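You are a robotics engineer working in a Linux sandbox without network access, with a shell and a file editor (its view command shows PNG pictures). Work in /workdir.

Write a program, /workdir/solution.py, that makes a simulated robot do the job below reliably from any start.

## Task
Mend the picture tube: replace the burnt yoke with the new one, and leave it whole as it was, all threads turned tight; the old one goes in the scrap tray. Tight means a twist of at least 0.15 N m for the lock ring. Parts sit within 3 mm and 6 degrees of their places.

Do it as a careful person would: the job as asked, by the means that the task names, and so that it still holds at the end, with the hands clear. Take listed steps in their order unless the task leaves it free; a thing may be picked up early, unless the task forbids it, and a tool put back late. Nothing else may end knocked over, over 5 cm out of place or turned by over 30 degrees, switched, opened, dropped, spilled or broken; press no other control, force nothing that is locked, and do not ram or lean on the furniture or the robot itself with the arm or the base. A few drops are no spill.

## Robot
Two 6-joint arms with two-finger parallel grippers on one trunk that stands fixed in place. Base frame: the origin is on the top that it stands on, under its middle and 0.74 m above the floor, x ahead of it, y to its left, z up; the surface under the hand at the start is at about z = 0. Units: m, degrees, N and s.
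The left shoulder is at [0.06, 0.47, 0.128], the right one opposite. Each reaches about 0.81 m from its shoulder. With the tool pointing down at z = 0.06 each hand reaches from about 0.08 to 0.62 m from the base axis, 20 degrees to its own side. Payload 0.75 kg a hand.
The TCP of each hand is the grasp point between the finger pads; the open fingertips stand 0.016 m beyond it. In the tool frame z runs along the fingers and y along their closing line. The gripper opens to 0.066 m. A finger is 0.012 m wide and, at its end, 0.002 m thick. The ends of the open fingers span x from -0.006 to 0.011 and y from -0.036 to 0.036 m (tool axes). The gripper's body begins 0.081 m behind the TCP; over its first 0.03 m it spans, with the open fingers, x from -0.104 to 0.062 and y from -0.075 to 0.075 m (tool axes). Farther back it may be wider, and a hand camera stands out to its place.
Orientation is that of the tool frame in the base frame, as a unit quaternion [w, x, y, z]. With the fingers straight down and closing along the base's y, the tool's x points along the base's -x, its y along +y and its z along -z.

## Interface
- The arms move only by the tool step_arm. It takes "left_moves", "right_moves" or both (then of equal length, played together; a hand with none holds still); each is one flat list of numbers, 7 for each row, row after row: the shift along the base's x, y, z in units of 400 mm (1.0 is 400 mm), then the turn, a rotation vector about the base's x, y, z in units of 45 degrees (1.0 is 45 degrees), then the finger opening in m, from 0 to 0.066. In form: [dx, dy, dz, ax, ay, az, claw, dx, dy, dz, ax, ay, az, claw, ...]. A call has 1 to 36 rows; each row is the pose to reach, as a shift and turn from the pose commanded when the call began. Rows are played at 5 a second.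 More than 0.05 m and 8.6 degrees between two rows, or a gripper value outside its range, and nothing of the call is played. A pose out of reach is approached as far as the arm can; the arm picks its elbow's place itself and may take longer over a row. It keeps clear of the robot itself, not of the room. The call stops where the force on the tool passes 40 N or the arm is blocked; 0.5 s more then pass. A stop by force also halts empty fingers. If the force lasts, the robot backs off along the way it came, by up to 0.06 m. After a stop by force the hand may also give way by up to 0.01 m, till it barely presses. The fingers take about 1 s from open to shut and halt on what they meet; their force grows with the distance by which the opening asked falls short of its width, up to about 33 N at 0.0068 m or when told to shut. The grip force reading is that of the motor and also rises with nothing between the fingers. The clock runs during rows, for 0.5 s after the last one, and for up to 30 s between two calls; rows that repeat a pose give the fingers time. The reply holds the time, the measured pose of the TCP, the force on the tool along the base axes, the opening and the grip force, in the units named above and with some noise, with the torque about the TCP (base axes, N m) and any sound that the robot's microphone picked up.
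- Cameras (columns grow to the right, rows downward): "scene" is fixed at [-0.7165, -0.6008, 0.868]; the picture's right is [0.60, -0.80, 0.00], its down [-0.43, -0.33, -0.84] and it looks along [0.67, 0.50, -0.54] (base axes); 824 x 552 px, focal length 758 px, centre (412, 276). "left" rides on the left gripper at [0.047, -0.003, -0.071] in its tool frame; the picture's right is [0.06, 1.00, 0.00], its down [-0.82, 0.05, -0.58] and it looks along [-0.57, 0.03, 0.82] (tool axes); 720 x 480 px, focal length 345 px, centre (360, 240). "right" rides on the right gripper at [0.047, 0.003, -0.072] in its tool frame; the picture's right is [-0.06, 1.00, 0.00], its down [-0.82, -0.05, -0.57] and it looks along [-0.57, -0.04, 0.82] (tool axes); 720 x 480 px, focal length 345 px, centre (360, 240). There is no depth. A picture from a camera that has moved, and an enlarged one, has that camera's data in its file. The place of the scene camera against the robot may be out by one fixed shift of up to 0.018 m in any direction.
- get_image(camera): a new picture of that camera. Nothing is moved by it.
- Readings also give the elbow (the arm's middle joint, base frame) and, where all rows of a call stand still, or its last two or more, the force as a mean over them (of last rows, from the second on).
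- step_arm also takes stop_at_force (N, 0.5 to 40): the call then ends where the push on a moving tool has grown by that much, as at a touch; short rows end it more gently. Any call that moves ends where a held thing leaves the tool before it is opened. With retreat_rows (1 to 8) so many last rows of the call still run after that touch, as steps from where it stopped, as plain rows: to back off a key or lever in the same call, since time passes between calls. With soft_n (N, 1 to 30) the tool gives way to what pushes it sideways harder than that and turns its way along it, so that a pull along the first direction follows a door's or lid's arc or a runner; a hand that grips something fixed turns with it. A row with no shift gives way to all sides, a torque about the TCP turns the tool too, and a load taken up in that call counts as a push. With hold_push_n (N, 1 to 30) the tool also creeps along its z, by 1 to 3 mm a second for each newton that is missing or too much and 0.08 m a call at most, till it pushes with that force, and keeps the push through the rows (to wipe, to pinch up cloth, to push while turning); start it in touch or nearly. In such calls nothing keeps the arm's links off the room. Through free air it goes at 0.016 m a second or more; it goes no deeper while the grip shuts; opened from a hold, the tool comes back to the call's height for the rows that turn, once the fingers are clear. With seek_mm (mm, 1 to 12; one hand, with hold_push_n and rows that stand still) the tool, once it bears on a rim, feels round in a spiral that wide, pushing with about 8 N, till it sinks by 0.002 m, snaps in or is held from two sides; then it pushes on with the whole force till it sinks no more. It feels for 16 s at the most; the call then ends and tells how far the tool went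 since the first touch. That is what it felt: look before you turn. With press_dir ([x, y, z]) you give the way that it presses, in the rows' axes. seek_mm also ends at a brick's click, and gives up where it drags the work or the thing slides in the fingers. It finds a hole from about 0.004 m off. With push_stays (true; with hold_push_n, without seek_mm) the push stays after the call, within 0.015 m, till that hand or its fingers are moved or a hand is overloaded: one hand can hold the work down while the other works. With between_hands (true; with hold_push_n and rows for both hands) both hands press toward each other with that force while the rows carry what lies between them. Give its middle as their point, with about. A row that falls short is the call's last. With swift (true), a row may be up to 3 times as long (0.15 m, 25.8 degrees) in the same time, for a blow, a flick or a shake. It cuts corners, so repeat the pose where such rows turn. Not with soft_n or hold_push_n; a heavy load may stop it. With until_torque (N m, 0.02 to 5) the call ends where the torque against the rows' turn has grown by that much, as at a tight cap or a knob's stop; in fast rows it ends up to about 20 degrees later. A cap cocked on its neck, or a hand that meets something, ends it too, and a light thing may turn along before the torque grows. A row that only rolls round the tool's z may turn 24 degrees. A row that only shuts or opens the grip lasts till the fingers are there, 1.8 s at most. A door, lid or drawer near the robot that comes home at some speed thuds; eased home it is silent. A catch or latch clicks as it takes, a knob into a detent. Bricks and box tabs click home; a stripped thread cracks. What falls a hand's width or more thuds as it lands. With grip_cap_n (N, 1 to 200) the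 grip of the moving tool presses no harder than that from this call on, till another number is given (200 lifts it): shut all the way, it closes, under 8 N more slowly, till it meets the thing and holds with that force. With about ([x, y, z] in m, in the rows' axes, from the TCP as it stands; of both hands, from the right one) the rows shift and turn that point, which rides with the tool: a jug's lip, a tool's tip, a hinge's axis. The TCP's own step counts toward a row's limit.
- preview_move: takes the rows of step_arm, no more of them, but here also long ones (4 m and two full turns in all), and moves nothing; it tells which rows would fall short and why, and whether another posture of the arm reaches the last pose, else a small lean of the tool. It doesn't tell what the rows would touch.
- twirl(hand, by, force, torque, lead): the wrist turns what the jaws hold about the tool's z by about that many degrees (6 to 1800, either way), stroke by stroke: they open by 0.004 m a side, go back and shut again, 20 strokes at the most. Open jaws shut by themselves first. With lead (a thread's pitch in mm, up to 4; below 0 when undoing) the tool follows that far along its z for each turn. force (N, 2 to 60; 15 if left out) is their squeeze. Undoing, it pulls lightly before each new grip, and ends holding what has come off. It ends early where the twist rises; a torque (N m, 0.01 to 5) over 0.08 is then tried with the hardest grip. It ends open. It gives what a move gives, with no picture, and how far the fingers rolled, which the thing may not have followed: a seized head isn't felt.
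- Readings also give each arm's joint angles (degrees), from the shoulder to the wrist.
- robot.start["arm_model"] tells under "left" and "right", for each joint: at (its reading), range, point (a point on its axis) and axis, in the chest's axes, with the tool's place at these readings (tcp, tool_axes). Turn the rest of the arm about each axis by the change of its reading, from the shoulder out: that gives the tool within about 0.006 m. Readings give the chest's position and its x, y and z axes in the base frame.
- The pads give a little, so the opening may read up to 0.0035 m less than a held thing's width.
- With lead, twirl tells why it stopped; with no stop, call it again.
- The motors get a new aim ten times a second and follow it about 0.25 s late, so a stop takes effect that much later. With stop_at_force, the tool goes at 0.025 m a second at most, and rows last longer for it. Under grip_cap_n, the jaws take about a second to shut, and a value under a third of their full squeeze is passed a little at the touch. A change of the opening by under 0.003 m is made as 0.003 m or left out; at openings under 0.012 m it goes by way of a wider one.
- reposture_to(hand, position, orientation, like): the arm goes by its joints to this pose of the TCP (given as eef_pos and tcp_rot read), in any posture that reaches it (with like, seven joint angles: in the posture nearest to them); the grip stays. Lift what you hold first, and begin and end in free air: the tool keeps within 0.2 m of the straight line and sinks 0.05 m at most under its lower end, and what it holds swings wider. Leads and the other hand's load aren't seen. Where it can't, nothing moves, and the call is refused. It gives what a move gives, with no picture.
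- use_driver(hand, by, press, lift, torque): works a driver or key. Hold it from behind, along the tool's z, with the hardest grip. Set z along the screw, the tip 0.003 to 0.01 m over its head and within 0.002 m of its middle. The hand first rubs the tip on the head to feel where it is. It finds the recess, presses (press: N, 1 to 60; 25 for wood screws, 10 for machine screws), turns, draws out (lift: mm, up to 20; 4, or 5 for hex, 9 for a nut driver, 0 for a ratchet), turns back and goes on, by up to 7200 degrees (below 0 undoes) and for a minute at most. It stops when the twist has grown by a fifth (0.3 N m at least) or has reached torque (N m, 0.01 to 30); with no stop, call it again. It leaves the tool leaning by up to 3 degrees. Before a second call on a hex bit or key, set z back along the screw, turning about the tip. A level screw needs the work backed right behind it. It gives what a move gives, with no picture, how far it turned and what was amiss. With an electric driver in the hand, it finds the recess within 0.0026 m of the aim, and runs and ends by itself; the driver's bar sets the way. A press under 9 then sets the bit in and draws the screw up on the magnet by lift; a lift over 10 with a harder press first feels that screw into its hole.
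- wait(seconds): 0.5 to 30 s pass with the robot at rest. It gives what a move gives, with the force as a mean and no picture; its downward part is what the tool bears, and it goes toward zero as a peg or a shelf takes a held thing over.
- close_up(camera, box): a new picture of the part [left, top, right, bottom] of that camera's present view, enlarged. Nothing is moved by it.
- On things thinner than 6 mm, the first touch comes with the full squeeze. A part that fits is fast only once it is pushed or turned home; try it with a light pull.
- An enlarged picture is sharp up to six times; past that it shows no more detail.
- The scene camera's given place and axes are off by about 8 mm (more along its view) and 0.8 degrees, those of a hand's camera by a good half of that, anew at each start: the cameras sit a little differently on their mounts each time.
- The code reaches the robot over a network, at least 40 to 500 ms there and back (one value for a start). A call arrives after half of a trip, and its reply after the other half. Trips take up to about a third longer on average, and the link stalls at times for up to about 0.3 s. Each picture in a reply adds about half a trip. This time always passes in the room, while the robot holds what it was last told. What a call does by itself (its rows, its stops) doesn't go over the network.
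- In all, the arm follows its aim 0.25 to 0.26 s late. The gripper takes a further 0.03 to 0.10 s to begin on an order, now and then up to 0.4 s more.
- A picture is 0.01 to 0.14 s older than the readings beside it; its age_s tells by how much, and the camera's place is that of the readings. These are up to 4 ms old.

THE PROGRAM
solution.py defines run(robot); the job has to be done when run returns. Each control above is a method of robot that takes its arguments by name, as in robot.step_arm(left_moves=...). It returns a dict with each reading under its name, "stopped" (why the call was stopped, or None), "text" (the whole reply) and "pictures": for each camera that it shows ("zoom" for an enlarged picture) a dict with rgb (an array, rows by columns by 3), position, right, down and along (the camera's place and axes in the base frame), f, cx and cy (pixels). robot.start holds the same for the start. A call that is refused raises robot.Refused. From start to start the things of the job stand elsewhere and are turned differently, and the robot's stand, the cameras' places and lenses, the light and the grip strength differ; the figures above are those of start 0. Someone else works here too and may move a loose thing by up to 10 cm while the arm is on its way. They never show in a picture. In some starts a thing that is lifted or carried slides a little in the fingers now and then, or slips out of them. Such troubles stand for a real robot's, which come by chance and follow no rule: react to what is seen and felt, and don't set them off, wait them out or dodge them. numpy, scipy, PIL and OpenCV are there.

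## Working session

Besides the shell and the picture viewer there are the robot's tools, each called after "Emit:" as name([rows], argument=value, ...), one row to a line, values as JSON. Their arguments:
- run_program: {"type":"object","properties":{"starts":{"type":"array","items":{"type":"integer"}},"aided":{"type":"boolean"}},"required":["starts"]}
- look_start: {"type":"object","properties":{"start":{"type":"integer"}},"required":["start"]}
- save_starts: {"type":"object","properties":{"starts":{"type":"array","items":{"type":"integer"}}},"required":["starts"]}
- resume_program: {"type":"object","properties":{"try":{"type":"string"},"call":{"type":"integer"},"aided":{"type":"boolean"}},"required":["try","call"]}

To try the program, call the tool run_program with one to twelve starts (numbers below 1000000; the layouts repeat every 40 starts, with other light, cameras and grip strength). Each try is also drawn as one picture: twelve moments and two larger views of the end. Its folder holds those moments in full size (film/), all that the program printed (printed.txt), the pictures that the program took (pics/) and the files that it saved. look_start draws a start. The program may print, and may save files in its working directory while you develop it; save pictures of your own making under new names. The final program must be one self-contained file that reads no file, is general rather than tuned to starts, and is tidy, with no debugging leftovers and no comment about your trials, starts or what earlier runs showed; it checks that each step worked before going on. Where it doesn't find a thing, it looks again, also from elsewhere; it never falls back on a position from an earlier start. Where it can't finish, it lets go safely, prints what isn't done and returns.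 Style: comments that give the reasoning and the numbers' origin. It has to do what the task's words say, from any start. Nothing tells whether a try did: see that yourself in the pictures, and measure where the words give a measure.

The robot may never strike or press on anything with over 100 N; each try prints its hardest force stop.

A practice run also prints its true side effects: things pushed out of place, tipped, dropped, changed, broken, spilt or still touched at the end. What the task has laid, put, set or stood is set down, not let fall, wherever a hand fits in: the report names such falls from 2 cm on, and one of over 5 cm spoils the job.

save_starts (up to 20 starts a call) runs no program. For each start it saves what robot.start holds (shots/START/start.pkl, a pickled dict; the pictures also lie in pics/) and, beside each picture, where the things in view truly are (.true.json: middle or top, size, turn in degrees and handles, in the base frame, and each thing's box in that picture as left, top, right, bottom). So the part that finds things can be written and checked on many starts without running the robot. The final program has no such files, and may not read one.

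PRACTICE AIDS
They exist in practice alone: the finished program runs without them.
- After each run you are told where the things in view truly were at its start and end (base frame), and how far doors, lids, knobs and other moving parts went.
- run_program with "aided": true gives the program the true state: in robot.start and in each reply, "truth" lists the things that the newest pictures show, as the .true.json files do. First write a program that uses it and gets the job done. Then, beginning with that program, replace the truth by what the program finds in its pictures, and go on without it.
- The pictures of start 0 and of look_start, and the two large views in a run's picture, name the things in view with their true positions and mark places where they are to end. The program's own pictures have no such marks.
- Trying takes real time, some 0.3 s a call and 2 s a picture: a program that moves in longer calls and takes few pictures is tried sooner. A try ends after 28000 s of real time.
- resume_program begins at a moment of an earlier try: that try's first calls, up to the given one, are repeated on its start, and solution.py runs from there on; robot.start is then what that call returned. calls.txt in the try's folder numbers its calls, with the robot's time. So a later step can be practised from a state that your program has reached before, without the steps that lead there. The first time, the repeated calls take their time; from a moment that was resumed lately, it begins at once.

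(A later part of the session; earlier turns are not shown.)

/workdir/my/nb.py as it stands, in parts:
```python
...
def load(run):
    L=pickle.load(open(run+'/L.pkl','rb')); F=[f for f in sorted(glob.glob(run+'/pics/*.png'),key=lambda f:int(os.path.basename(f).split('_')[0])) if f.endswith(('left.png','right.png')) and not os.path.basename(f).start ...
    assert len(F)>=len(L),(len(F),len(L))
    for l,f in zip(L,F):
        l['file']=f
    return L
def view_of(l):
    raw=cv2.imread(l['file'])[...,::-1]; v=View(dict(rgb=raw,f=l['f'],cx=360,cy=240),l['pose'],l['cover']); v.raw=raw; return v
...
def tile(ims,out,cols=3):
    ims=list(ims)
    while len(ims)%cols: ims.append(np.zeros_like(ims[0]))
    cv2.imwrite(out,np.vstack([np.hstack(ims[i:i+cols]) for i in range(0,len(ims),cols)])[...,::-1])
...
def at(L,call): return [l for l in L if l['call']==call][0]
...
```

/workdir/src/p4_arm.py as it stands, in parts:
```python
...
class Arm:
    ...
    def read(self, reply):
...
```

```bash
cd /workdir && sed -n 331,700p src/p5_job.py; cat src/dev.py; cat my/build.sh my/nb.py my/resume.py my/ed.py
```

```text
    def take_from_table(self, arm, part):
        def stays(within_mm):
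            before = self.poses[part]
            if self.see_loose(arm.look(), part) is None:
                raise Mishap(f'the {part.name} is not where it was')
            moved = gap(self.poses[part], before)
            return norm(moved[:3]) < within_mm * MM and abs(moved[5]) < 15

        for _ in range(4):
            grip = self.best_grip(arm, part, self.poses[part])
            arm.travel(raised(self.poses[part] @ grip, 55))
            # Look from above, and again with the fingers round the part: it may be moved at any time.
            if stays(15):
                arm.settle(raised(self.poses[part] @ grip, 50), 3)
                arm.line(self.poses[part] @ grip)
                if stays(4):
                    arm.settle(self.poses[part] @ grip)
                    self.close_on(arm, part, self.poses[part])
                    del self.poses[part]
                    return arm.line(raised(arm.pose, 55))
        raise Mishap(f'the {part.name} does not stay put')

    def follows(self, arm, pulls_mm, by_mm):
        """Aim above the held part, higher each time (some 4 N a millimetre), until it comes along by so much."""
        start = arm.pose
        for mm in pulls_mm:
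            arm.line(raised(start, mm), 3, learn=False)
            log('    pull', mm, mmdeg(gap(arm.pose, start)), 'F', arm.force, 'w %.1f' % (arm.opening * 1e3))  #DEV
            if arm.pose[2, 3] - start[2, 3] > by_mm * MM:
                return True
        return False

    # -------- the lock ring

    def grip_lock_ring(self, arm, pose, roll):
        """Take the lock ring, which has this pose on the neck, by the flats for which the wrist's roll is nearest to this."""
        # One height of grip serves over the 4 mm that the ring travels.
        middle = upright(apply(arm.tube, [0, 0, (LOCK_RING.seat + THREAD_START) / 2 * MM]), yaw_of(pose))
        T = min((middle @ grip_on(LOCK_RING, heading) for heading in LOCK_RING.grip[2]),
                key=lambda T: abs(arm.roll_for(T) - roll))
        arm.grip(0.05)
        arm.spin(arm.roll - arm.roll_for(T))
        arm.line(T)
        arm.settle(T)
        self.close_on(arm, LOCK_RING, pose)

    def unscrew(self, arm, pose):
        """Turn the lock ring back stroke by stroke, until it follows a light pull. Its thread has three turns."""
        for _ in range(8):
            self.grip_lock_ring(arm, pose, STROKE / 2)
            arm.line(raised(arm.pose, 1.5), learn=False)  # lean upward, so that the arm goes with the thread
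            arm.spin(STROKE)
            log('    stroke', mmdeg(gap(arm.pose @ arm.held, arm.tube)), 'F', arm.force, 'M', arm.torque)  #DEV
            if self.follows(arm, [3], 1.5):
                return
            pose = level(arm.pose @ arm.held)
        raise Mishap('the lock ring does not come off')

    def tighten(self, arm, pose):
        """Screw the lock ring down stroke by stroke until its twist rises, then pull it tight slowly."""
        for _ in range(9):
            self.grip_lock_ring(arm, pose, -STROKE / 2)
            arm.line(raised(arm.pose, -2.5), learn=False)  # press, so that the thread takes
            arm.spin(-STROKE, 12, until_torque=0.12)
            log('    stroke', mmdeg(gap(arm.pose @ arm.held, arm.tube)), 'F', arm.force, 'M', arm.torque)  #DEV
            if arm.stopped:
                self.grip_lock_ring(arm, level(arm.pose @ arm.held), 0)
                twists = [0]
                while len(twists) < 25 and np.mean(twists[-2:]) < TIGHT:
                    arm.spin(-2)
                    twists.append(arm.torque[2])
                log('    twists', np.array(twists))  #DEV
                note('tight', LOCK_RING, arm.pose @ arm.held, arm)  #DEV
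                # A weak grip slips before TIGHT; it will do if the twist has stayed well over what is asked.
                if np.mean(twists[-2:]) >= TIGHT or np.median(twists[-7:]) > 0.22:
                    return arm.grip(WIDE_OPEN)
            pose = level(arm.pose @ arm.held)
        raise Mishap('the lock ring does not come tight')

    # -------- putting

    def beside(self, arm, T, mm):
        """T moved sideways, to the shoulder's side, so that the held part does not hide its own goal."""
        return min((T @ frame([0, side * mm * MM, 0]) for side in (-1, 1)), key=lambda T: arm.polar(T[:3, 3])[0])

    def look_down(self, arm, pose, mm):
        """A view of the held part and of the table round this pose for it, from high up."""
        T = self.beside(arm, pose @ inv(arm.held), mm)
        heading = arm.polar(T[:3, 3])[1] - np.clip(arm.roll_for(T), -160, 160)
        arm.travel(arm.aloft(hand(T[:3, 3], heading)))
        return self.see_load(arm)

    def set_down(self, arm, pose):
        """Lower the held part to this pose until it stands, let go, and see that it is there."""
        part, T = arm.load, pose @ inv(arm.held)
        arm.travel(raised(T, 55))
        if arm.feel(raised(T, 5), 13) > 4 or arm.feel(raised(T, -8), 2.5) > 14:
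            raise Mishap(f'something is in the way of the {part.name}')
        self.poses[part] = level(arm.pose @ arm.held)
        arm.grip(WIDE_OPEN)
        arm.line(raised(arm.pose, 30))
        there = self.see_loose(arm.look(), part)
        note('set down', part, self.poses[part], arm)  #DEV
        if there is None:
            raise Mishap(f'the {part.name} does not stand where it was put')

    def park(self, arm, users):
        for _ in range(4):
            pose = self.free_spot(arm, users)
            self.table.add(self.look_down(arm, pose, 100), arm.tube, weight=10)  # a fresh view outweighs the older ones
            if self.table.at(self.table.room(), pose[:3, 3]) > (arm.load.radius + 5) * MM:
                return self.set_down(arm, pose)
        raise Mishap(f'the places for the {arm.load.name} are taken')

    def scrap(self, arm):
        def goal():
            return self.best_turn(arm, self.poses[TRAY][:3, 3] * [1, 1, 0] + [0, 0, TRAY_FLOOR * MM])[0]

        if self.see_loose(self.look_down(arm, goal(), 130), TRAY) is None:
            self.find(TRAY, [arm])
        self.set_down(arm, goal())
        self.scrapped = self.in_tray(BURNT_YOKE)

    def in_tray(self, part):
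        return part in self.poses and np.all(np.abs(apply(inv(self.poses[TRAY]), self.poses[part][:3, 3])[:2]) < 0.04)

    def put_away(self, arm):
        """Get the held part out of the hand: to the tray, or to where the arm that needs it next can reach it."""
        if arm.load is not BURNT_YOKE:
            self.park(arm, {arm, self.worker})
        elif self.reaches_place(arm, self.poses[TRAY]):
            self.scrap(arm)
        else:
            self.park(arm, self.arms)

    def fit(self, arm):
        """Slide the held part down the neck, make it fast, and see that it sits right."""
        part = arm.load
        turns = sorted(range(0, 360, part.symmetry), key=lambda yaw: abs(wrap(yaw)))
        yaw = next((yaw for yaw in turns if abs(arm.roll_for(arm.tube @ upright(yaw=yaw) @ inv(arm.held))) < 155), 0)

        def tool(z):
            return arm.tube @ upright([0, 0, z * MM], yaw) @ inv(arm.held)

        arm.travel(self.beside(arm, tool(ABOVE_NECK + 4), part.radius + 12) @ frame([-0.01, 0, 0]))
        self.see_tube(arm, self.see_load(arm))
        if tilt_of(tool(0) @ DOWN) > 8:
            raise Mishap(f'the {part.name} has tilted in the fingers')
        arm.line(tool(ABOVE_NECK), 8)
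        arm.settle(tool(ABOVE_NECK - 3), 0.8)
        note('over neck', part, arm.pose @ arm.held, arm)  #DEV
        rest = THREAD_START if part is LOCK_RING else part.seat
        # Short steps until the bore has passed the glass's shoulder at 170 mm, and again near the seat.
        for z, step_mm in ((max(165, rest + 4), 4), (rest + 4, 10), (rest - 3, 3)):
            if self.height_of_load(arm) > z + 2 and arm.feel(tool(z), step_mm) > 2 and self.height_of_load(arm) > rest + 3:
                raise Mishap(f'the {part.name} does not go onto the neck')
        self.stack.append(part)
        self.unsure.add(part)
        if part is BOARD:
            self.push_home(arm)
        arm.grip(WIDE_OPEN)
        note('fitted', part, raised(arm.tube, part.seat), arm)  #DEV
        pose = self.inspect(arm, part, heading_of(arm.pose))
        if part is LOCK_RING and pose is not None:
            self.tighten(arm, pose)
            pose = self.check_rings(arm)
        if not self.sits_right(arm, part, pose):
            raise Mishap(f'the {part.name} does not sit right')
        self.unsure.remove(part)

    def push_home(self, arm):
        """Aim below the board, lower each time, until it snaps onto its pins."""
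        start = arm.pose
        for mm in range(3, 20, 2):
            arm.line(raised(start, -mm), 3, learn=False)
            log('    push', mm, mmdeg(gap(arm.pose, start)), 'F', arm.force, 'w %.1f' % (arm.opening * 1e3))  #DEV
            if arm.heard_a_click():
                return arm.line(arm.pose, learn=False)
        raise Mishap('the neck board does not snap home')

    def sits_right(self, arm, part, pose):
        """Well within the 3 mm and 6 degrees that the task allows. The lock ring's turn is set by its thread."""
        if pose is None:
            return False
        off = gap(pose, raised(arm.tube, part.seat))
        return abs(off[2]) < 2 * MM and (part is LOCK_RING or abs(wrap(off[5], part.symmetry)) < 4)

    def check_rings(self, arm):
        """The lock ring's pose. It can drag the ring under it round as it comes tight, so look at that one too."""
        heading = yaw_of(arm.tube) + 90
        pose = self.inspect(arm, LOCK_RING, min(heading, heading + 180, key=lambda h: abs(arm.roll_for(hand(arm.tube[:3, 3], h)))))
        ring = RINGS[-1]
        view = arm.look().behind(solids(LOCK_RING.model, raised(arm.tube, LOCK_RING.seat)) + solids(neck_above(165), arm.tube))
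        match = match_standing(view, ring, raised(arm.tube, ring.seat), 2)
        log('    under', match and ('%.2f' % match.share, match.hits, mmdeg(gap(match.pose, raised(arm.tube, ring.seat)))))  #DEV
        if match and not self.sits_right(arm, ring, match.pose):
            self.unsure.add(ring)
        return pose

    # -------- the steps

    def parts_done(self):
        """How many parts, from the bottom up, are as they are to stay."""
        right = [have is want and have not in self.unsure for have, want in zip(self.stack, NEW_STACK)]
        return (right + [False]).index(False)

    def undone(self):
        return ([f'the {part.name} is not fitted' for part in NEW_STACK[self.parts_done():]]
                + ['the burnt yoke is not in the scrap tray'] * (not self.scrapped))

    def step(self):
        """Do the next thing that the state of the work asks for. After a mishap the same rules pick up the thread."""
        done = self.parts_done()
        if self.lost:
            self.track_down(self.arm, self.part)
        elif self.arm.load:
            self.put_away(self.arm)
        elif len(self.stack) > done:
            self.part = self.stack[-1]
            # The burnt yoke goes straight to the tray if one arm reaches both.
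            arm = next((arm for arm in self.arms if self.part is BURNT_YOKE and self.reaches_neck(arm)
                        and self.reaches_place(arm, self.poses[TRAY])), self.worker)
            log('=== off', self.part.name, arm.side)  #DEV
            self.take_from_tube(self.use(arm), self.part)
            self.put_away(arm)
        else:
            self.part = NEW_STACK[done] if done < len(NEW_STACK) else BURNT_YOKE
            goal = self.poses[TRAY] if self.part is BURNT_YOKE else self.worker.tube
            arm = min(self.arms, key=lambda arm: (not self.reaches_place(arm, self.poses[self.part]),
                                                  not self.reaches_place(arm, goal), arm is not self.worker))
            log('=== on', self.part.name, arm.side)  #DEV
            self.take_from_table(self.use(arm), self.part)
            if arm is self.worker and self.part is not BURNT_YOKE:
                self.fit(arm)
            else:
                self.put_away(arm)

    def get_clear(self):
        """After a mishap: leave a part that is on the neck there, keep hold of any other, and bring the hand up."""
        arm = self.arm
        arm.pause()
        if arm.load in self.stack and not arm.is_empty():
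            arm.feel(raised(arm.pose, min(-1, arm.load.seat - self.height_of_load(arm))), 6)
        if arm.load in self.stack or arm.load is None or arm.is_empty():
            self.lost = self.part is not None
            arm.grip(WIDE_OPEN)
        elif norm(arm.pose[:2, 3] - arm.tube[:2, 3]) < 0.02 and self.height_of_load(arm) < ABOVE_NECK:
            arm.feel(raised(arm.pose, ABOVE_NECK + 4 - self.height_of_load(arm)), 12)
        arm.line(arm.aloft(arm.pose))
        arm.take_aim()

    def track_down(self, arm, part):
        """Find out where a part has got to: on the neck, near the hand, or elsewhere on the table."""
        log('=== track', part.name)  #DEV
        near = self.poses.get(part, at_height(arm.pose, 0))
        if norm(near[:2, 3] - arm.tube[:2, 3]) < 0.08 or part in self.stack:
            if part not in self.stack:
                self.stack.append(part)
            self.unsure.add(part)
            if self.inspect(arm, part, arm.polar(arm.tube[:3, 3])[1]) is None:
                self.stack.remove(part)
        if part not in self.stack:
            self.poses[part] = level(near)
            radius, direction = arm.polar(near[:3, 3])
            arm.travel(arm.aloft(hand(arm.around(np.clip(radius - 0.08, 0.15, 0.45), direction, 0), direction)))
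            if self.see_loose(arm.look(), part) is None:
                del self.poses[part]
                self.find(part, sorted(self.arms, key=lambda other: other is not arm))
            self.scrapped = self.in_tray(BURNT_YOKE)
        note('tracked', part, self.poses.get(part), arm)  #DEV
        self.lost = False

    def work(self):
        if not restore(self):  #DEV
            self.survey()  #DEV
        #FINAL self.survey()
        mishaps, clear = 0, True
        while self.undone():
            checkpoint(self)  #DEV
            try:
                if not clear:
                    self.get_clear()
                    clear = True
                self.step()
            except Mishap as mishap:
                log('!!!', mishap)  #DEV
                note('mishap', self.part, None, self.arm)  #DEV
                mishaps, clear = mishaps + 1, False
                if mishaps > MOST_MISHAPS:
                    raise
                print(f'Trying again: {mishap}.')

    def finish(self):
        """Leave nothing in the hand and the hands clear of the work."""
        if self.undone():
            self.get_clear()
            if self.arm.load:
                self.park(self.arm, [self.arm])
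        self.rest(self.arm)


def run(robot):
    robot = Spy(robot)  #DEV
    job = JOB[0] = Job(robot)  #DEV
    #FINAL job = Job(robot)
    for stage in (job.work, job.finish):
        try:
            stage()
        except Trouble as trouble:
            log('GIVE UP', traceback.format_exc())  #DEV
            print(f'Giving up: {trouble}.')
    print('Not done: ' + '; '.join(job.undone()) + '.' if job.undone() else 'The picture tube is mended.')


# ---- development wrapper
import pickle,time,traceback
np.set_printoptions(precision=2,suppress=True,linewidth=220,legacy='1.25')
LOG=open('log.txt','w'); PICS=[]; CALLS=[0]; VERBOSE=True; SPY=[None]
def log(*x): print('[%d]'%CALLS[0],*x,file=LOG,flush=True)
def mmdeg(g): return np.r_[g[:3]*1e3,g[3:]].round(1)
class Spy:
    def __init__(s,robot): s.r=robot; s.start=robot.start; s.Refused=robot.Refused; s.truth=robot.start.get('truth'); SPY[0]=s
    def __getattr__(s,name):
        def f(**kw):
            CALLS[0]+=1
            r=getattr(s.r,name)(**kw)
            if r.get('truth'): s.truth=r['truth']
            extra=[l for l in r['text'].split('\n') if l.strip() and not l.startswith(('left','right','chest','t:'))]
            if name not in('get_image','close_up') and (extra or r['stopped']): log('   >>',name,' | '.join(extra)[:300],'|',r['stopped'] if str(r['stopped'])[:30] not in r['text'] else '')
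            return r
        return f
_look=Arm.look
def look(self,tag=''):
    v=_look(self)
    PICS.append(dict(call=CALLS[0],tag=tag,side=self.side,view=v,tool=self.pose,f=v.f,opening=self.opening,truth=self.robot.truth,joints=self.joints,tube=self.tube,load=self.load and self.load.name,held=self.held)); return v
Arm.look=look
def note(what,part,pose,arm=None):
    if part is None: return
    name=part.name.replace(' ring',' magnet ring') if part in RINGS else part.name
    t=[t for t in SPY[0].truth or [] if t['name']==name and 'centre' in t]
    log('  *',what,part.name,None if pose is None else (pose[:3,3]*1e3).round(1),None if pose is None else '%.1f'%yaw_of(pose),'w %.1f'%(arm.opening*1e3) if arm else '','| last truth',*([t[0]['centre'][:2],t[0]['foot_top_z'][0],t[0]['yaw'],t[0]['tilt']] if t else []))
PARTS={p.name:p for p in OLD_STACK+[NEW_YOKE,TRAY]}; PARTS[None]=None; STATES={}; RESUME=None; JOB=[None]
def nm(p): return p and p.name
def checkpoint(job):
    STATES[CALLS[0]]=dict(call=CALLS[0],arms=[{**{k:copy.deepcopy(v) for k,v in a.__dict__.items() if k not in('robot','load')},'load':nm(a.load)} for a in job.arms],worker=job.arms.index(job.worker),arm=job.arms.index(job.arm),
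        stack=[p.name for p in job.stack],unsure=[p.name for p in job.unsure],part=nm(job.part),lost=job.lost,scrapped=job.scrapped,poses={p.name:T for p,T in job.poses.items()},bare=job.table.bare.astype(np.int16),covered=job.table.covered.astype(np.int16))
def restore(job):
    R=RESUME
    if not R: return False
    for a,d in zip(job.arms,R['arms']): a.__dict__.update(d); a.load=PARTS[a.load]
    job.worker=job.arms[R['worker']]; job.arm=job.arms[R['arm']]; job.stack=[PARTS[n] for n in R['stack']]; job.unsure={PARTS[n] for n in R['unsure']}; job.poses={PARTS[n]:T for n,T in R['poses'].items()}
    job.part=PARTS[R['part']]; job.lost=R['lost']; job.scrapped=R['scrapped']
    job.table.bare=R['bare']*1.; job.table.covered=R['covered']*1.; CALLS[0]=R['call']; return True
_run=run
def run(robot):
    if RESUME: Arm.__init__=lambda s,r,side: s.__dict__.update(robot=r,load=None)
    try: _run(robot)
    except Exception: log('CRASH',traceback.format_exc()); print('CRASH',traceback.format_exc().split('\n')[-2])
    finally:
        job=JOB[0]
        for l in PICS: v=l.pop('view'); l['pose']=v.pose; l['cover']=v.cover
        pickle.dump(PICS,open('L.pkl','wb')); pickle.dump((job.table.bare,job.table.covered),open('T.pkl','wb'))
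        pickle.dump(STATES,open('S.pkl','wb'))
cd /workdir; cat src/p1_geom.py src/p2_parts.py src/p3_vis.py src/p4_arm.py src/p5_job.py src/dev.py > solution.py; python3 -m py_compile solution.py
import pickle,glob,os,sys,time
exec(open('/workdir/src/p1_geom.py').read()); exec(open('/workdir/src/p2_parts.py').read()); exec(open('/workdir/src/p3_vis.py').read()); exec(open('/workdir/src/p4_arm.py').read())
np.set_printoptions(precision=2,suppress=True,linewidth=220)
def load(run):
    L=pickle.load(open(run+'/L.pkl','rb')); F=[f for f in sorted(glob.glob(run+'/pics/*.png'),key=lambda f:int(os.path.basename(f).split('_')[0])) if f.endswith(('left.png','right.png')) and not os.path.basename(f).startswith('000')]
    assert len(F)>=len(L),(len(F),len(L))
    for l,f in zip(L,F):
        l['file']=f
    return L
def view_of(l):
    raw=cv2.imread(l['file'])[...,::-1]; v=View(dict(rgb=raw,f=l['f'],cx=360,cy=240),l['pose'],l['cover']); v.raw=raw; return v
def oldview(l):
    v=View(l['pic'],pose_of_camera(l['pic'])@l.get('shift',np.eye(4))); v.raw=l['pic']['rgb']
    if 'T' in l: v.cover=[apply(l['T'],f) for f in both_fingers(FINGER,l['w'])]
    return v
def truth(l,name):
    t=[t for t in l['truth'] or [] if t['name']==name]
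    return upright([*t[0]['centre'][:2],t[0]['foot_top_z'][0]],t[0]['yaw']) if t else None
def draw(v,model,T,pad=12,W=600,H=450,focus=None):
    p=v.project(np.vstack([x[0] for x in placed(focus or model,T)])); lo=np.clip(p.min(0)-pad,0,v.size-2).astype(int); hi=np.clip(p.max(0)+pad,lo+2,v.size).astype(int)
    s=min(W/(hi[0]-lo[0]),H/(hi[1]-lo[1]),6)
    im=cv2.resize(np.ascontiguousarray(v.raw[lo[1]:hi[1],lo[0]:hi[0]]),None,fx=s,fy=s,interpolation=cv2.INTER_CUBIC)
    for k,P,N in outline(v,model,T):
        at=v.project(apply(T,P)); off,c=find_edges(v,at,N,model[k][1],2.5*(v.f/345)**.7)
        for (x,y),g in zip((at-lo+.5)*s-.5,(np.abs(off)<1.5*(v.f/345)**.7)&(c>.3)): cv2.circle(im,(int(x*8),int(y*8)),9,(0,255,255) if g else (255,0,255),-1,cv2.LINE_AA,3)
    c=np.zeros((H,W,3),np.uint8); im=im[:H,:W]; c[:im.shape[0],:im.shape[1]]=im; return c
def tile(ims,out,cols=3):
    ims=list(ims)
    while len(ims)%cols: ims.append(np.zeros_like(ims[0]))
    cv2.imwrite(out,np.vstack([np.hstack(ims[i:i+cols]) for i in range(0,len(ims),cols)])[...,::-1])
def bundle(items,D,free,iters=2,reach=3):
    """items: dict(view,model,T,sd=(mm,deg))"""
    for it in range(iters):
        obs=[]
        for I in items:
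            v=I['view']; m=I['model'](D); O=[]; T=I['T']
            for k,(pts,tone) in enumerate(m): pass
            for k,P,N in outline(v,m,T):
                at=v.project(apply(T,P)); off,c=find_edges(v,at,N,m[k][1],reach*(v.f/345)**.7); g=c>.33
                if not g.any(): continue
                # express P as a blend of the two hull points it lies between
                V=m[k][0]; h=cv2.convexHull(v.project(apply(T,V)).astype(np.float32),returnPoints=False)[:,0]; b=np.roll(h,-1); d=V[b]-V[h]
                t=np.clip(np.einsum('ijk,jk->ij',P[:,None]-V[h],d)/(np.sum(d*d,1)+1e-18),0,1); e=np.argmin(norm(V[h]+t[...,None]*d-P[:,None],axis=2),1)
                O.append((k,h[e][g],b[e][g],t[np.arange(len(e)),e][g],(at+N*off[:,None])[g],N[g]))
            obs.append(O)
        x0=np.array([D[k] for k in free],float); nf=len(free)
        def pose(I,y): T=I['T']; return frame(T[:3,3]+y[:3]*MM,turn(y[3:])@T[:3,:3])
        def res(z):
            d={**D,**dict(zip(free,z))}; R=[]
            for I,O,y in zip(items,obs,z[nf:].reshape(-1,6)):
                m=I['model'](d); T=pose(I,y)
                R+=[np.sum((I['view'].project(apply(T,m[k][0][a]+(m[k][0][b]-m[k][0][a])*t[:,None]))-E)*N,1)/(I['view'].f/345)**.5 for k,a,b,t,E,N in O]
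                R.append(mm(gap(T,I.setdefault('T0',I['T'])))/np.r_[np.broadcast_to(I['sd'][0],3),np.broadcast_to(I['sd'][1],3)])
            return np.concatenate(R+[(z[:nf]-x0)/3])
        f=least_squares(res,np.r_[x0,np.zeros(6*len(items))],loss='cauchy',f_scale=0.8,max_nfev=12)
        D={**D,**dict(zip(free,f.x))}; se=np.sqrt(np.diag(inv(f.jac.T@f.jac)))*.5
        for I,y in zip(items,f.x[nf:].reshape(-1,6)): I['T']=pose(I,y)
    print('med %.2f'%np.median(np.abs(f.fun)),', '.join('%s=%.2f(%.2f)'%(k,D[k],s) for k,s in zip(free,se)))
    return D
def mm(g): return np.r_[g[:3]*1e3,g[3:]]
def up(m,z): return [(p+[0,0,z*MM],t) for p,t in m]

VERBOSE=False
def log(*a): pass
def note(*a): pass
def mmdeg(g): return np.r_[g[:3]*1e3,g[3:]].round(1)
exec(open('/workdir/src/p5_job.py').read())
def at(L,call): return [l for l in L if l['call']==call][0]
def arm_of(run,side,call=None,raw=False):
    S=pickle.load(open(run+'/S.pkl','rb')); k=min(S) if call is None else max(c for c in S if c<=call)
    a=Arm.__new__(Arm); a.__dict__.update(S[k]['arms'][side=='left']); a.load=None
    if raw: a.offsets,a.shift,a.wobble=np.zeros(6),np.zeros(3),np.eye(4)
    return a
def view_for(a,l):
    v=view_of(l); v.joints,v.opening=l['joints'],l['opening']; return a.place(v)
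import sys,pickle,zlib,base64,os
os.system('bash /workdir/my/build.sh')
S=pickle.load(open(sys.argv[1]+'/S.pkl','rb'))[int(sys.argv[2])]
open('/workdir/solution.py','a').write("import zlib,base64\nRESUME=pickle.loads(zlib.decompress(base64.b64decode(%r)))\n"%base64.b64encode(zlib.compress(pickle.dumps(S))))
def sub(f,a,b,n=1):
    s=open(f).read(); assert s.count(a)>=1,(f,a); assert n==0 or s.count(a)==n,(f,a,s.count(a)); open(f,'w').write(s.replace(a,b))
def between(f,a,b,new):
    s=open(f).read(); assert s.count(a)==1,(f,a,s.count(a)); i=s.index(a); j=s.index(b,i); open(f,'w').write(s[:i]+new+s[j:])
P1,P2,P3,P4,P5=['/workdir/src/'+n for n in('p1_geom.py','p2_parts.py','p3_vis.py','p4_arm.py','p5_job.py')]
```

View /workdir/start0/pics/000_scene.png

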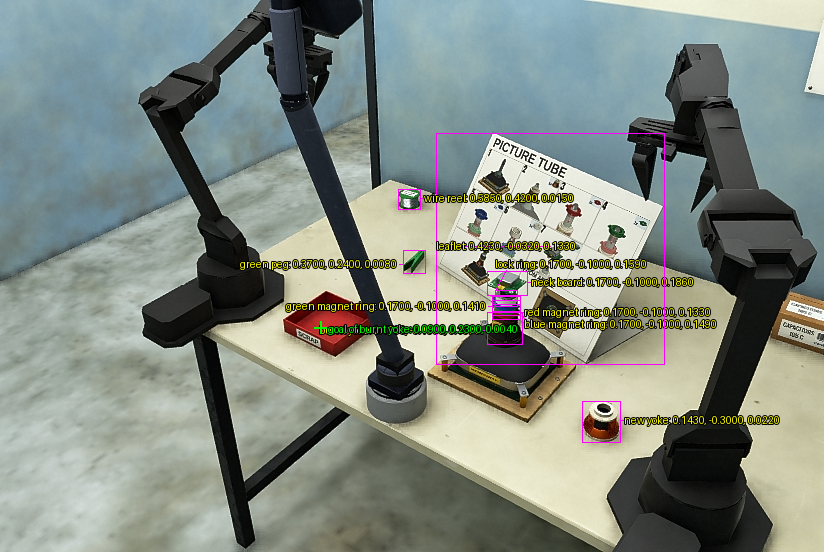

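```bash
cd /workdir && ls runs runs/021_start13 shots | head -120; cat runs/021_start13/printed.txt | head -30; cat my/ctx.sh my/last.sh my/show.sh my/h1.py my/reg.py my/g4.py; df -h . | tail -1
```

```text
runs:
002_start1
004_start15
005_start24
006_start0
007_start0
008_start0
009_start0
010_start0
011_start0
012_start0
013_start0
014_start1
014_start15
014_start2
014_start22
014_start3
014_start4
015_start4
016_start4
017_start0
018_start0
019_start0
020_start0
021_start1
021_start10
021_start13
021_start14
021_start15
021_start16
021_start2
021_start22
021_start24
021_start3
021_start36
021_start9

runs/021_start13:
L.pkl
S.pkl
T.pkl
calls.txt
film
film.png
log.txt
pics
printed.txt
solution.py

shots:
0
1
10
11
12
13
14
15
16
17
18
19
2
20
21
22
23
24
25
26
27
28
29
3
30
31
32
33
34
35
36
37
38
39
4
5
6
7
8
9
Trying again: the blue ring slipped out of the fingers.
Trying again: the blue ring slipped out of the fingers.
Trying again: the burnt yoke is not where it was.
Trying again: the burnt yoke slipped out of the fingers.
Giving up: the burnt yoke is not to be found.
Not done: the burnt yoke is not in the scrap tray.
# ctx.sh run regex before after [max]
cd /workdir; W=${W:-170} bash my/last.sh runs/$1 | sed 's/tube \(0\.[0-9]*\) \[[^]]*\]/tube \1/;s/[(),]//g;s/ last truth//' | grep -v -e '^ File' -e '^ [~^]' | grep -E -m ${5:-1} -B$3 -A$4 "$2"
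cd /workdir; R=${1:-$(ls -d runs/* | tail -1)}; echo $R; grep -v -e ' follow ' -e '  feel [0-9-]' $R/log.txt | tr -s ' ' | sed 's/\[ /[/g;s/ \]/]/g;s/array//g' | cut -c1-${W:-190}
# show.sh 'start regex' [run]
cd /workdir; W=${W:-150} bash my/last.sh $2 | sed -n "1p;/$1/,\$p" | sed 's/tube \(0\.[0-9]*\) \[[^]]*\]/tube \1/;s/[(),]//g;s/ last truth//' | grep -v -e '^ File' -e '^ [~^]'
exec(open('/workdir/my/nb.py').read())
ims=[]
L=load('runs/021_start3')
for l in L[:9]:
    v=view_of(l)
    im=cv2.resize(np.ascontiguousarray(v.raw),(600,400),interpolation=cv2.INTER_AREA); cv2.putText(im,f'{l["call"]}',(5,20),0,.6,(255,0,255),2); ims.append(im)
tile(ims,'my/a.png',3)
exec(open('/workdir/my/nb.py').read())
import collections,multiprocessing
NAMES={'red magnet ring':RINGS[0],'green magnet ring':RINGS[1],'blue magnet ring':RINGS[2],'lock ring':LOCK_RING,'neck board':BOARD,'new yoke':NEW_YOKE,'burnt yoke':BURNT_YOKE}
want=sys.argv[1].split(',')
def one(run):
    out=[]; seen=collections.Counter()
    for l in load(run)[20:]:
        v=None
        for t in l['truth'] or []:
            part=NAMES.get(t['name'])
            if part is None or 'centre' not in t or not any(w in t['name'] for w in want) or t['foot_top_z'][0]>0.006 or t['tilt']>3 or l['load']==part.name: continue
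            v=v or view_of(l); T=upright([*t['centre'][:2],t['foot_top_z'][0]],t['yaw'])
            px=v.project(apply(T,drum(part.radius+8,0,part.height,sides=12)))
            d=norm(T[:3,3]-v.pose[:3,3])
            if d>0.45 or not v.inside(px).all() or v.pick(v.silhouette(v.cover,2),px).any() or l['load']: continue
            key=(part.name,d>0.25); seen[key]+=1
            if seen[key]>6: continue
            m=best_of(search(v,part,T[:3,3]+[0.021,-0.013,0],0.06,T[2,3]))
            e=None if m is None else wrap(yaw_of(m.pose)-t['yaw'],part.symmetry)
            out.append((run[5:],l['call'],part.name,d,e,m and m.share))
    return out
with multiprocessing.Pool(2) as p: R=sum(p.map(one,sorted(r for r in glob.glob('runs/021_*') if not r.endswith('t3'))),[])
for name in sorted({r[2] for r in R}):
    for far in (0,1):
        S=[r for r in R if r[2]==name and (r[3]>0.25)==far]
        if S: print(name,'far' if far else 'near',len(S),'none',[(r[0][9:],r[1]) for r in S if r[4] is None],'bad',[(r[0][9:],r[1],round(r[4])) for r in S if r[4] is not None and abs(r[4])>7],'sd %.1f'%np.std([r[4] for r in S if r[4] is not None and abs(r[4])<=7]))
import pickle,sys,numpy as np,cv2
ims=[]
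for r in sys.argv[1:]:
    b,c=pickle.load(open(r+'/T.pkl','rb')); im=np.zeros(b.shape+(3,),np.uint8); im[b>c]=(200,255,200); im[(b<=c)&(c>0)]=(0,0,160); im[(b<=c)&(b>0)]=(0,160,255)
    ims.append(cv2.resize(im[::-1,::-1],None,fx=2,fy=2,interpolation=cv2.INTER_NEAREST))
while len(ims)%2: ims.append(ims[0]*0)
cv2.imwrite('my/a.png',np.vstack([np.hstack(ims[i:i+2]) for i in range(0,len(ims),2)]))
/dev/vda        252G  2.8G   79G   4% /
```

```bash
cd /workdir && cat > my/i1.py <<'EOF'
exec(open('/workdir/my/nb.py').read())
L=load('runs/021_start13'); l=at(L,587)
for t in l['truth']: print(t)
ims=[]
for r,c in (('10',162),('24',162),('13',587)):
    l=at(load('runs/021_start'+r),c); ims.append(cv2.resize(np.ascontiguousarray(view_of(l).raw),(600,400),interpolation=cv2.INTER_AREA))
tile(ims,'my/a.png',3)
EOF
python3 my/i1.py | cut -c1-420
```

```text
{'name': 'new yoke', 'centre': [0.17, -0.101, 0.107], 'size': [0.056, 0.056, 0.044], 'yaw': -90.0, 'tilt': 0, 'foot_top_z': [0.085, 0.129]}
{'name': 'red magnet ring', 'centre': [0.17, -0.1, 0.133], 'size': [0.05, 0.037, 0.008], 'yaw': -90.0, 'tilt': 0, 'foot_top_z': [0.129, 0.137]}
{'name': 'green magnet ring', 'centre': [0.17, -0.1, 0.141], 'size': [0.05, 0.037, 0.008], 'yaw': -90.0, 'tilt': 0, 'foot_top_z': [0.137, 0.145]}
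{'name': 'blue magnet ring', 'centre': [0.171, -0.1, 0.149], 'size': [0.05, 0.037, 0.008], 'yaw': -91.0, 'tilt': 0, 'foot_top_z': [0.145, 0.153]}
{'name': 'lock ring', 'centre': [0.17, -0.1, 0.159], 'size': [0.034, 0.034, 0.012], 'yaw': -87.0, 'tilt': 0, 'foot_top_z': [0.153, 0.165]}
{'name': 'neck board', 'centre': [0.17, -0.1, 0.186], 'size': [0.046, 0.046, 0.024], 'yaw': -90.0, 'tilt': 0, 'foot_top_z': [0.174, 0.198]}
{'name': 'burnt yoke', 'centre': [0.204, 0.27, 0.025], 'size': [0.056, 0.056, 0.044], 'yaw': -171.0, 'tilt': 102, 'foot_top_z': [-0.018, 0.067]}
{'name': 'scrap', 'top': [0.089, 0.23, 0.004], 'size': [0.12, 0.11], 'yaw': -90.0}
{'name': 'scrap tray', 'centre': [0.089, 0.23, 0.015], 'size': [0.13, 0.12, 0.03], 'yaw': -90.0, 'tilt': 0, 'foot_top_z': [0.0, 0.03]}
{'name': 'green peg', 'centre': [0.37, 0.24, 0.008], 'size': [0.074, 0.021, 0.016], 'yaw': -169.0, 'tilt': 0, 'foot_top_z': [0.0, 0.016]}
{'name': 'parts carton', 'centre': [0.585, -0.5, 0.03], 'size': [0.11, 0.08, 0.06], 'yaw': -88.0, 'tilt': 0, 'foot_top_z': [0.0, 0.06]}
{'name': 'leaflet', 'centre': [0.418, -0.121, 0.133], 'size': [0.42, 0.193, 0.265], 'yaw': -74.0, 'tilt': 0, 'foot_top_z': [0.0, 0.265]}
```

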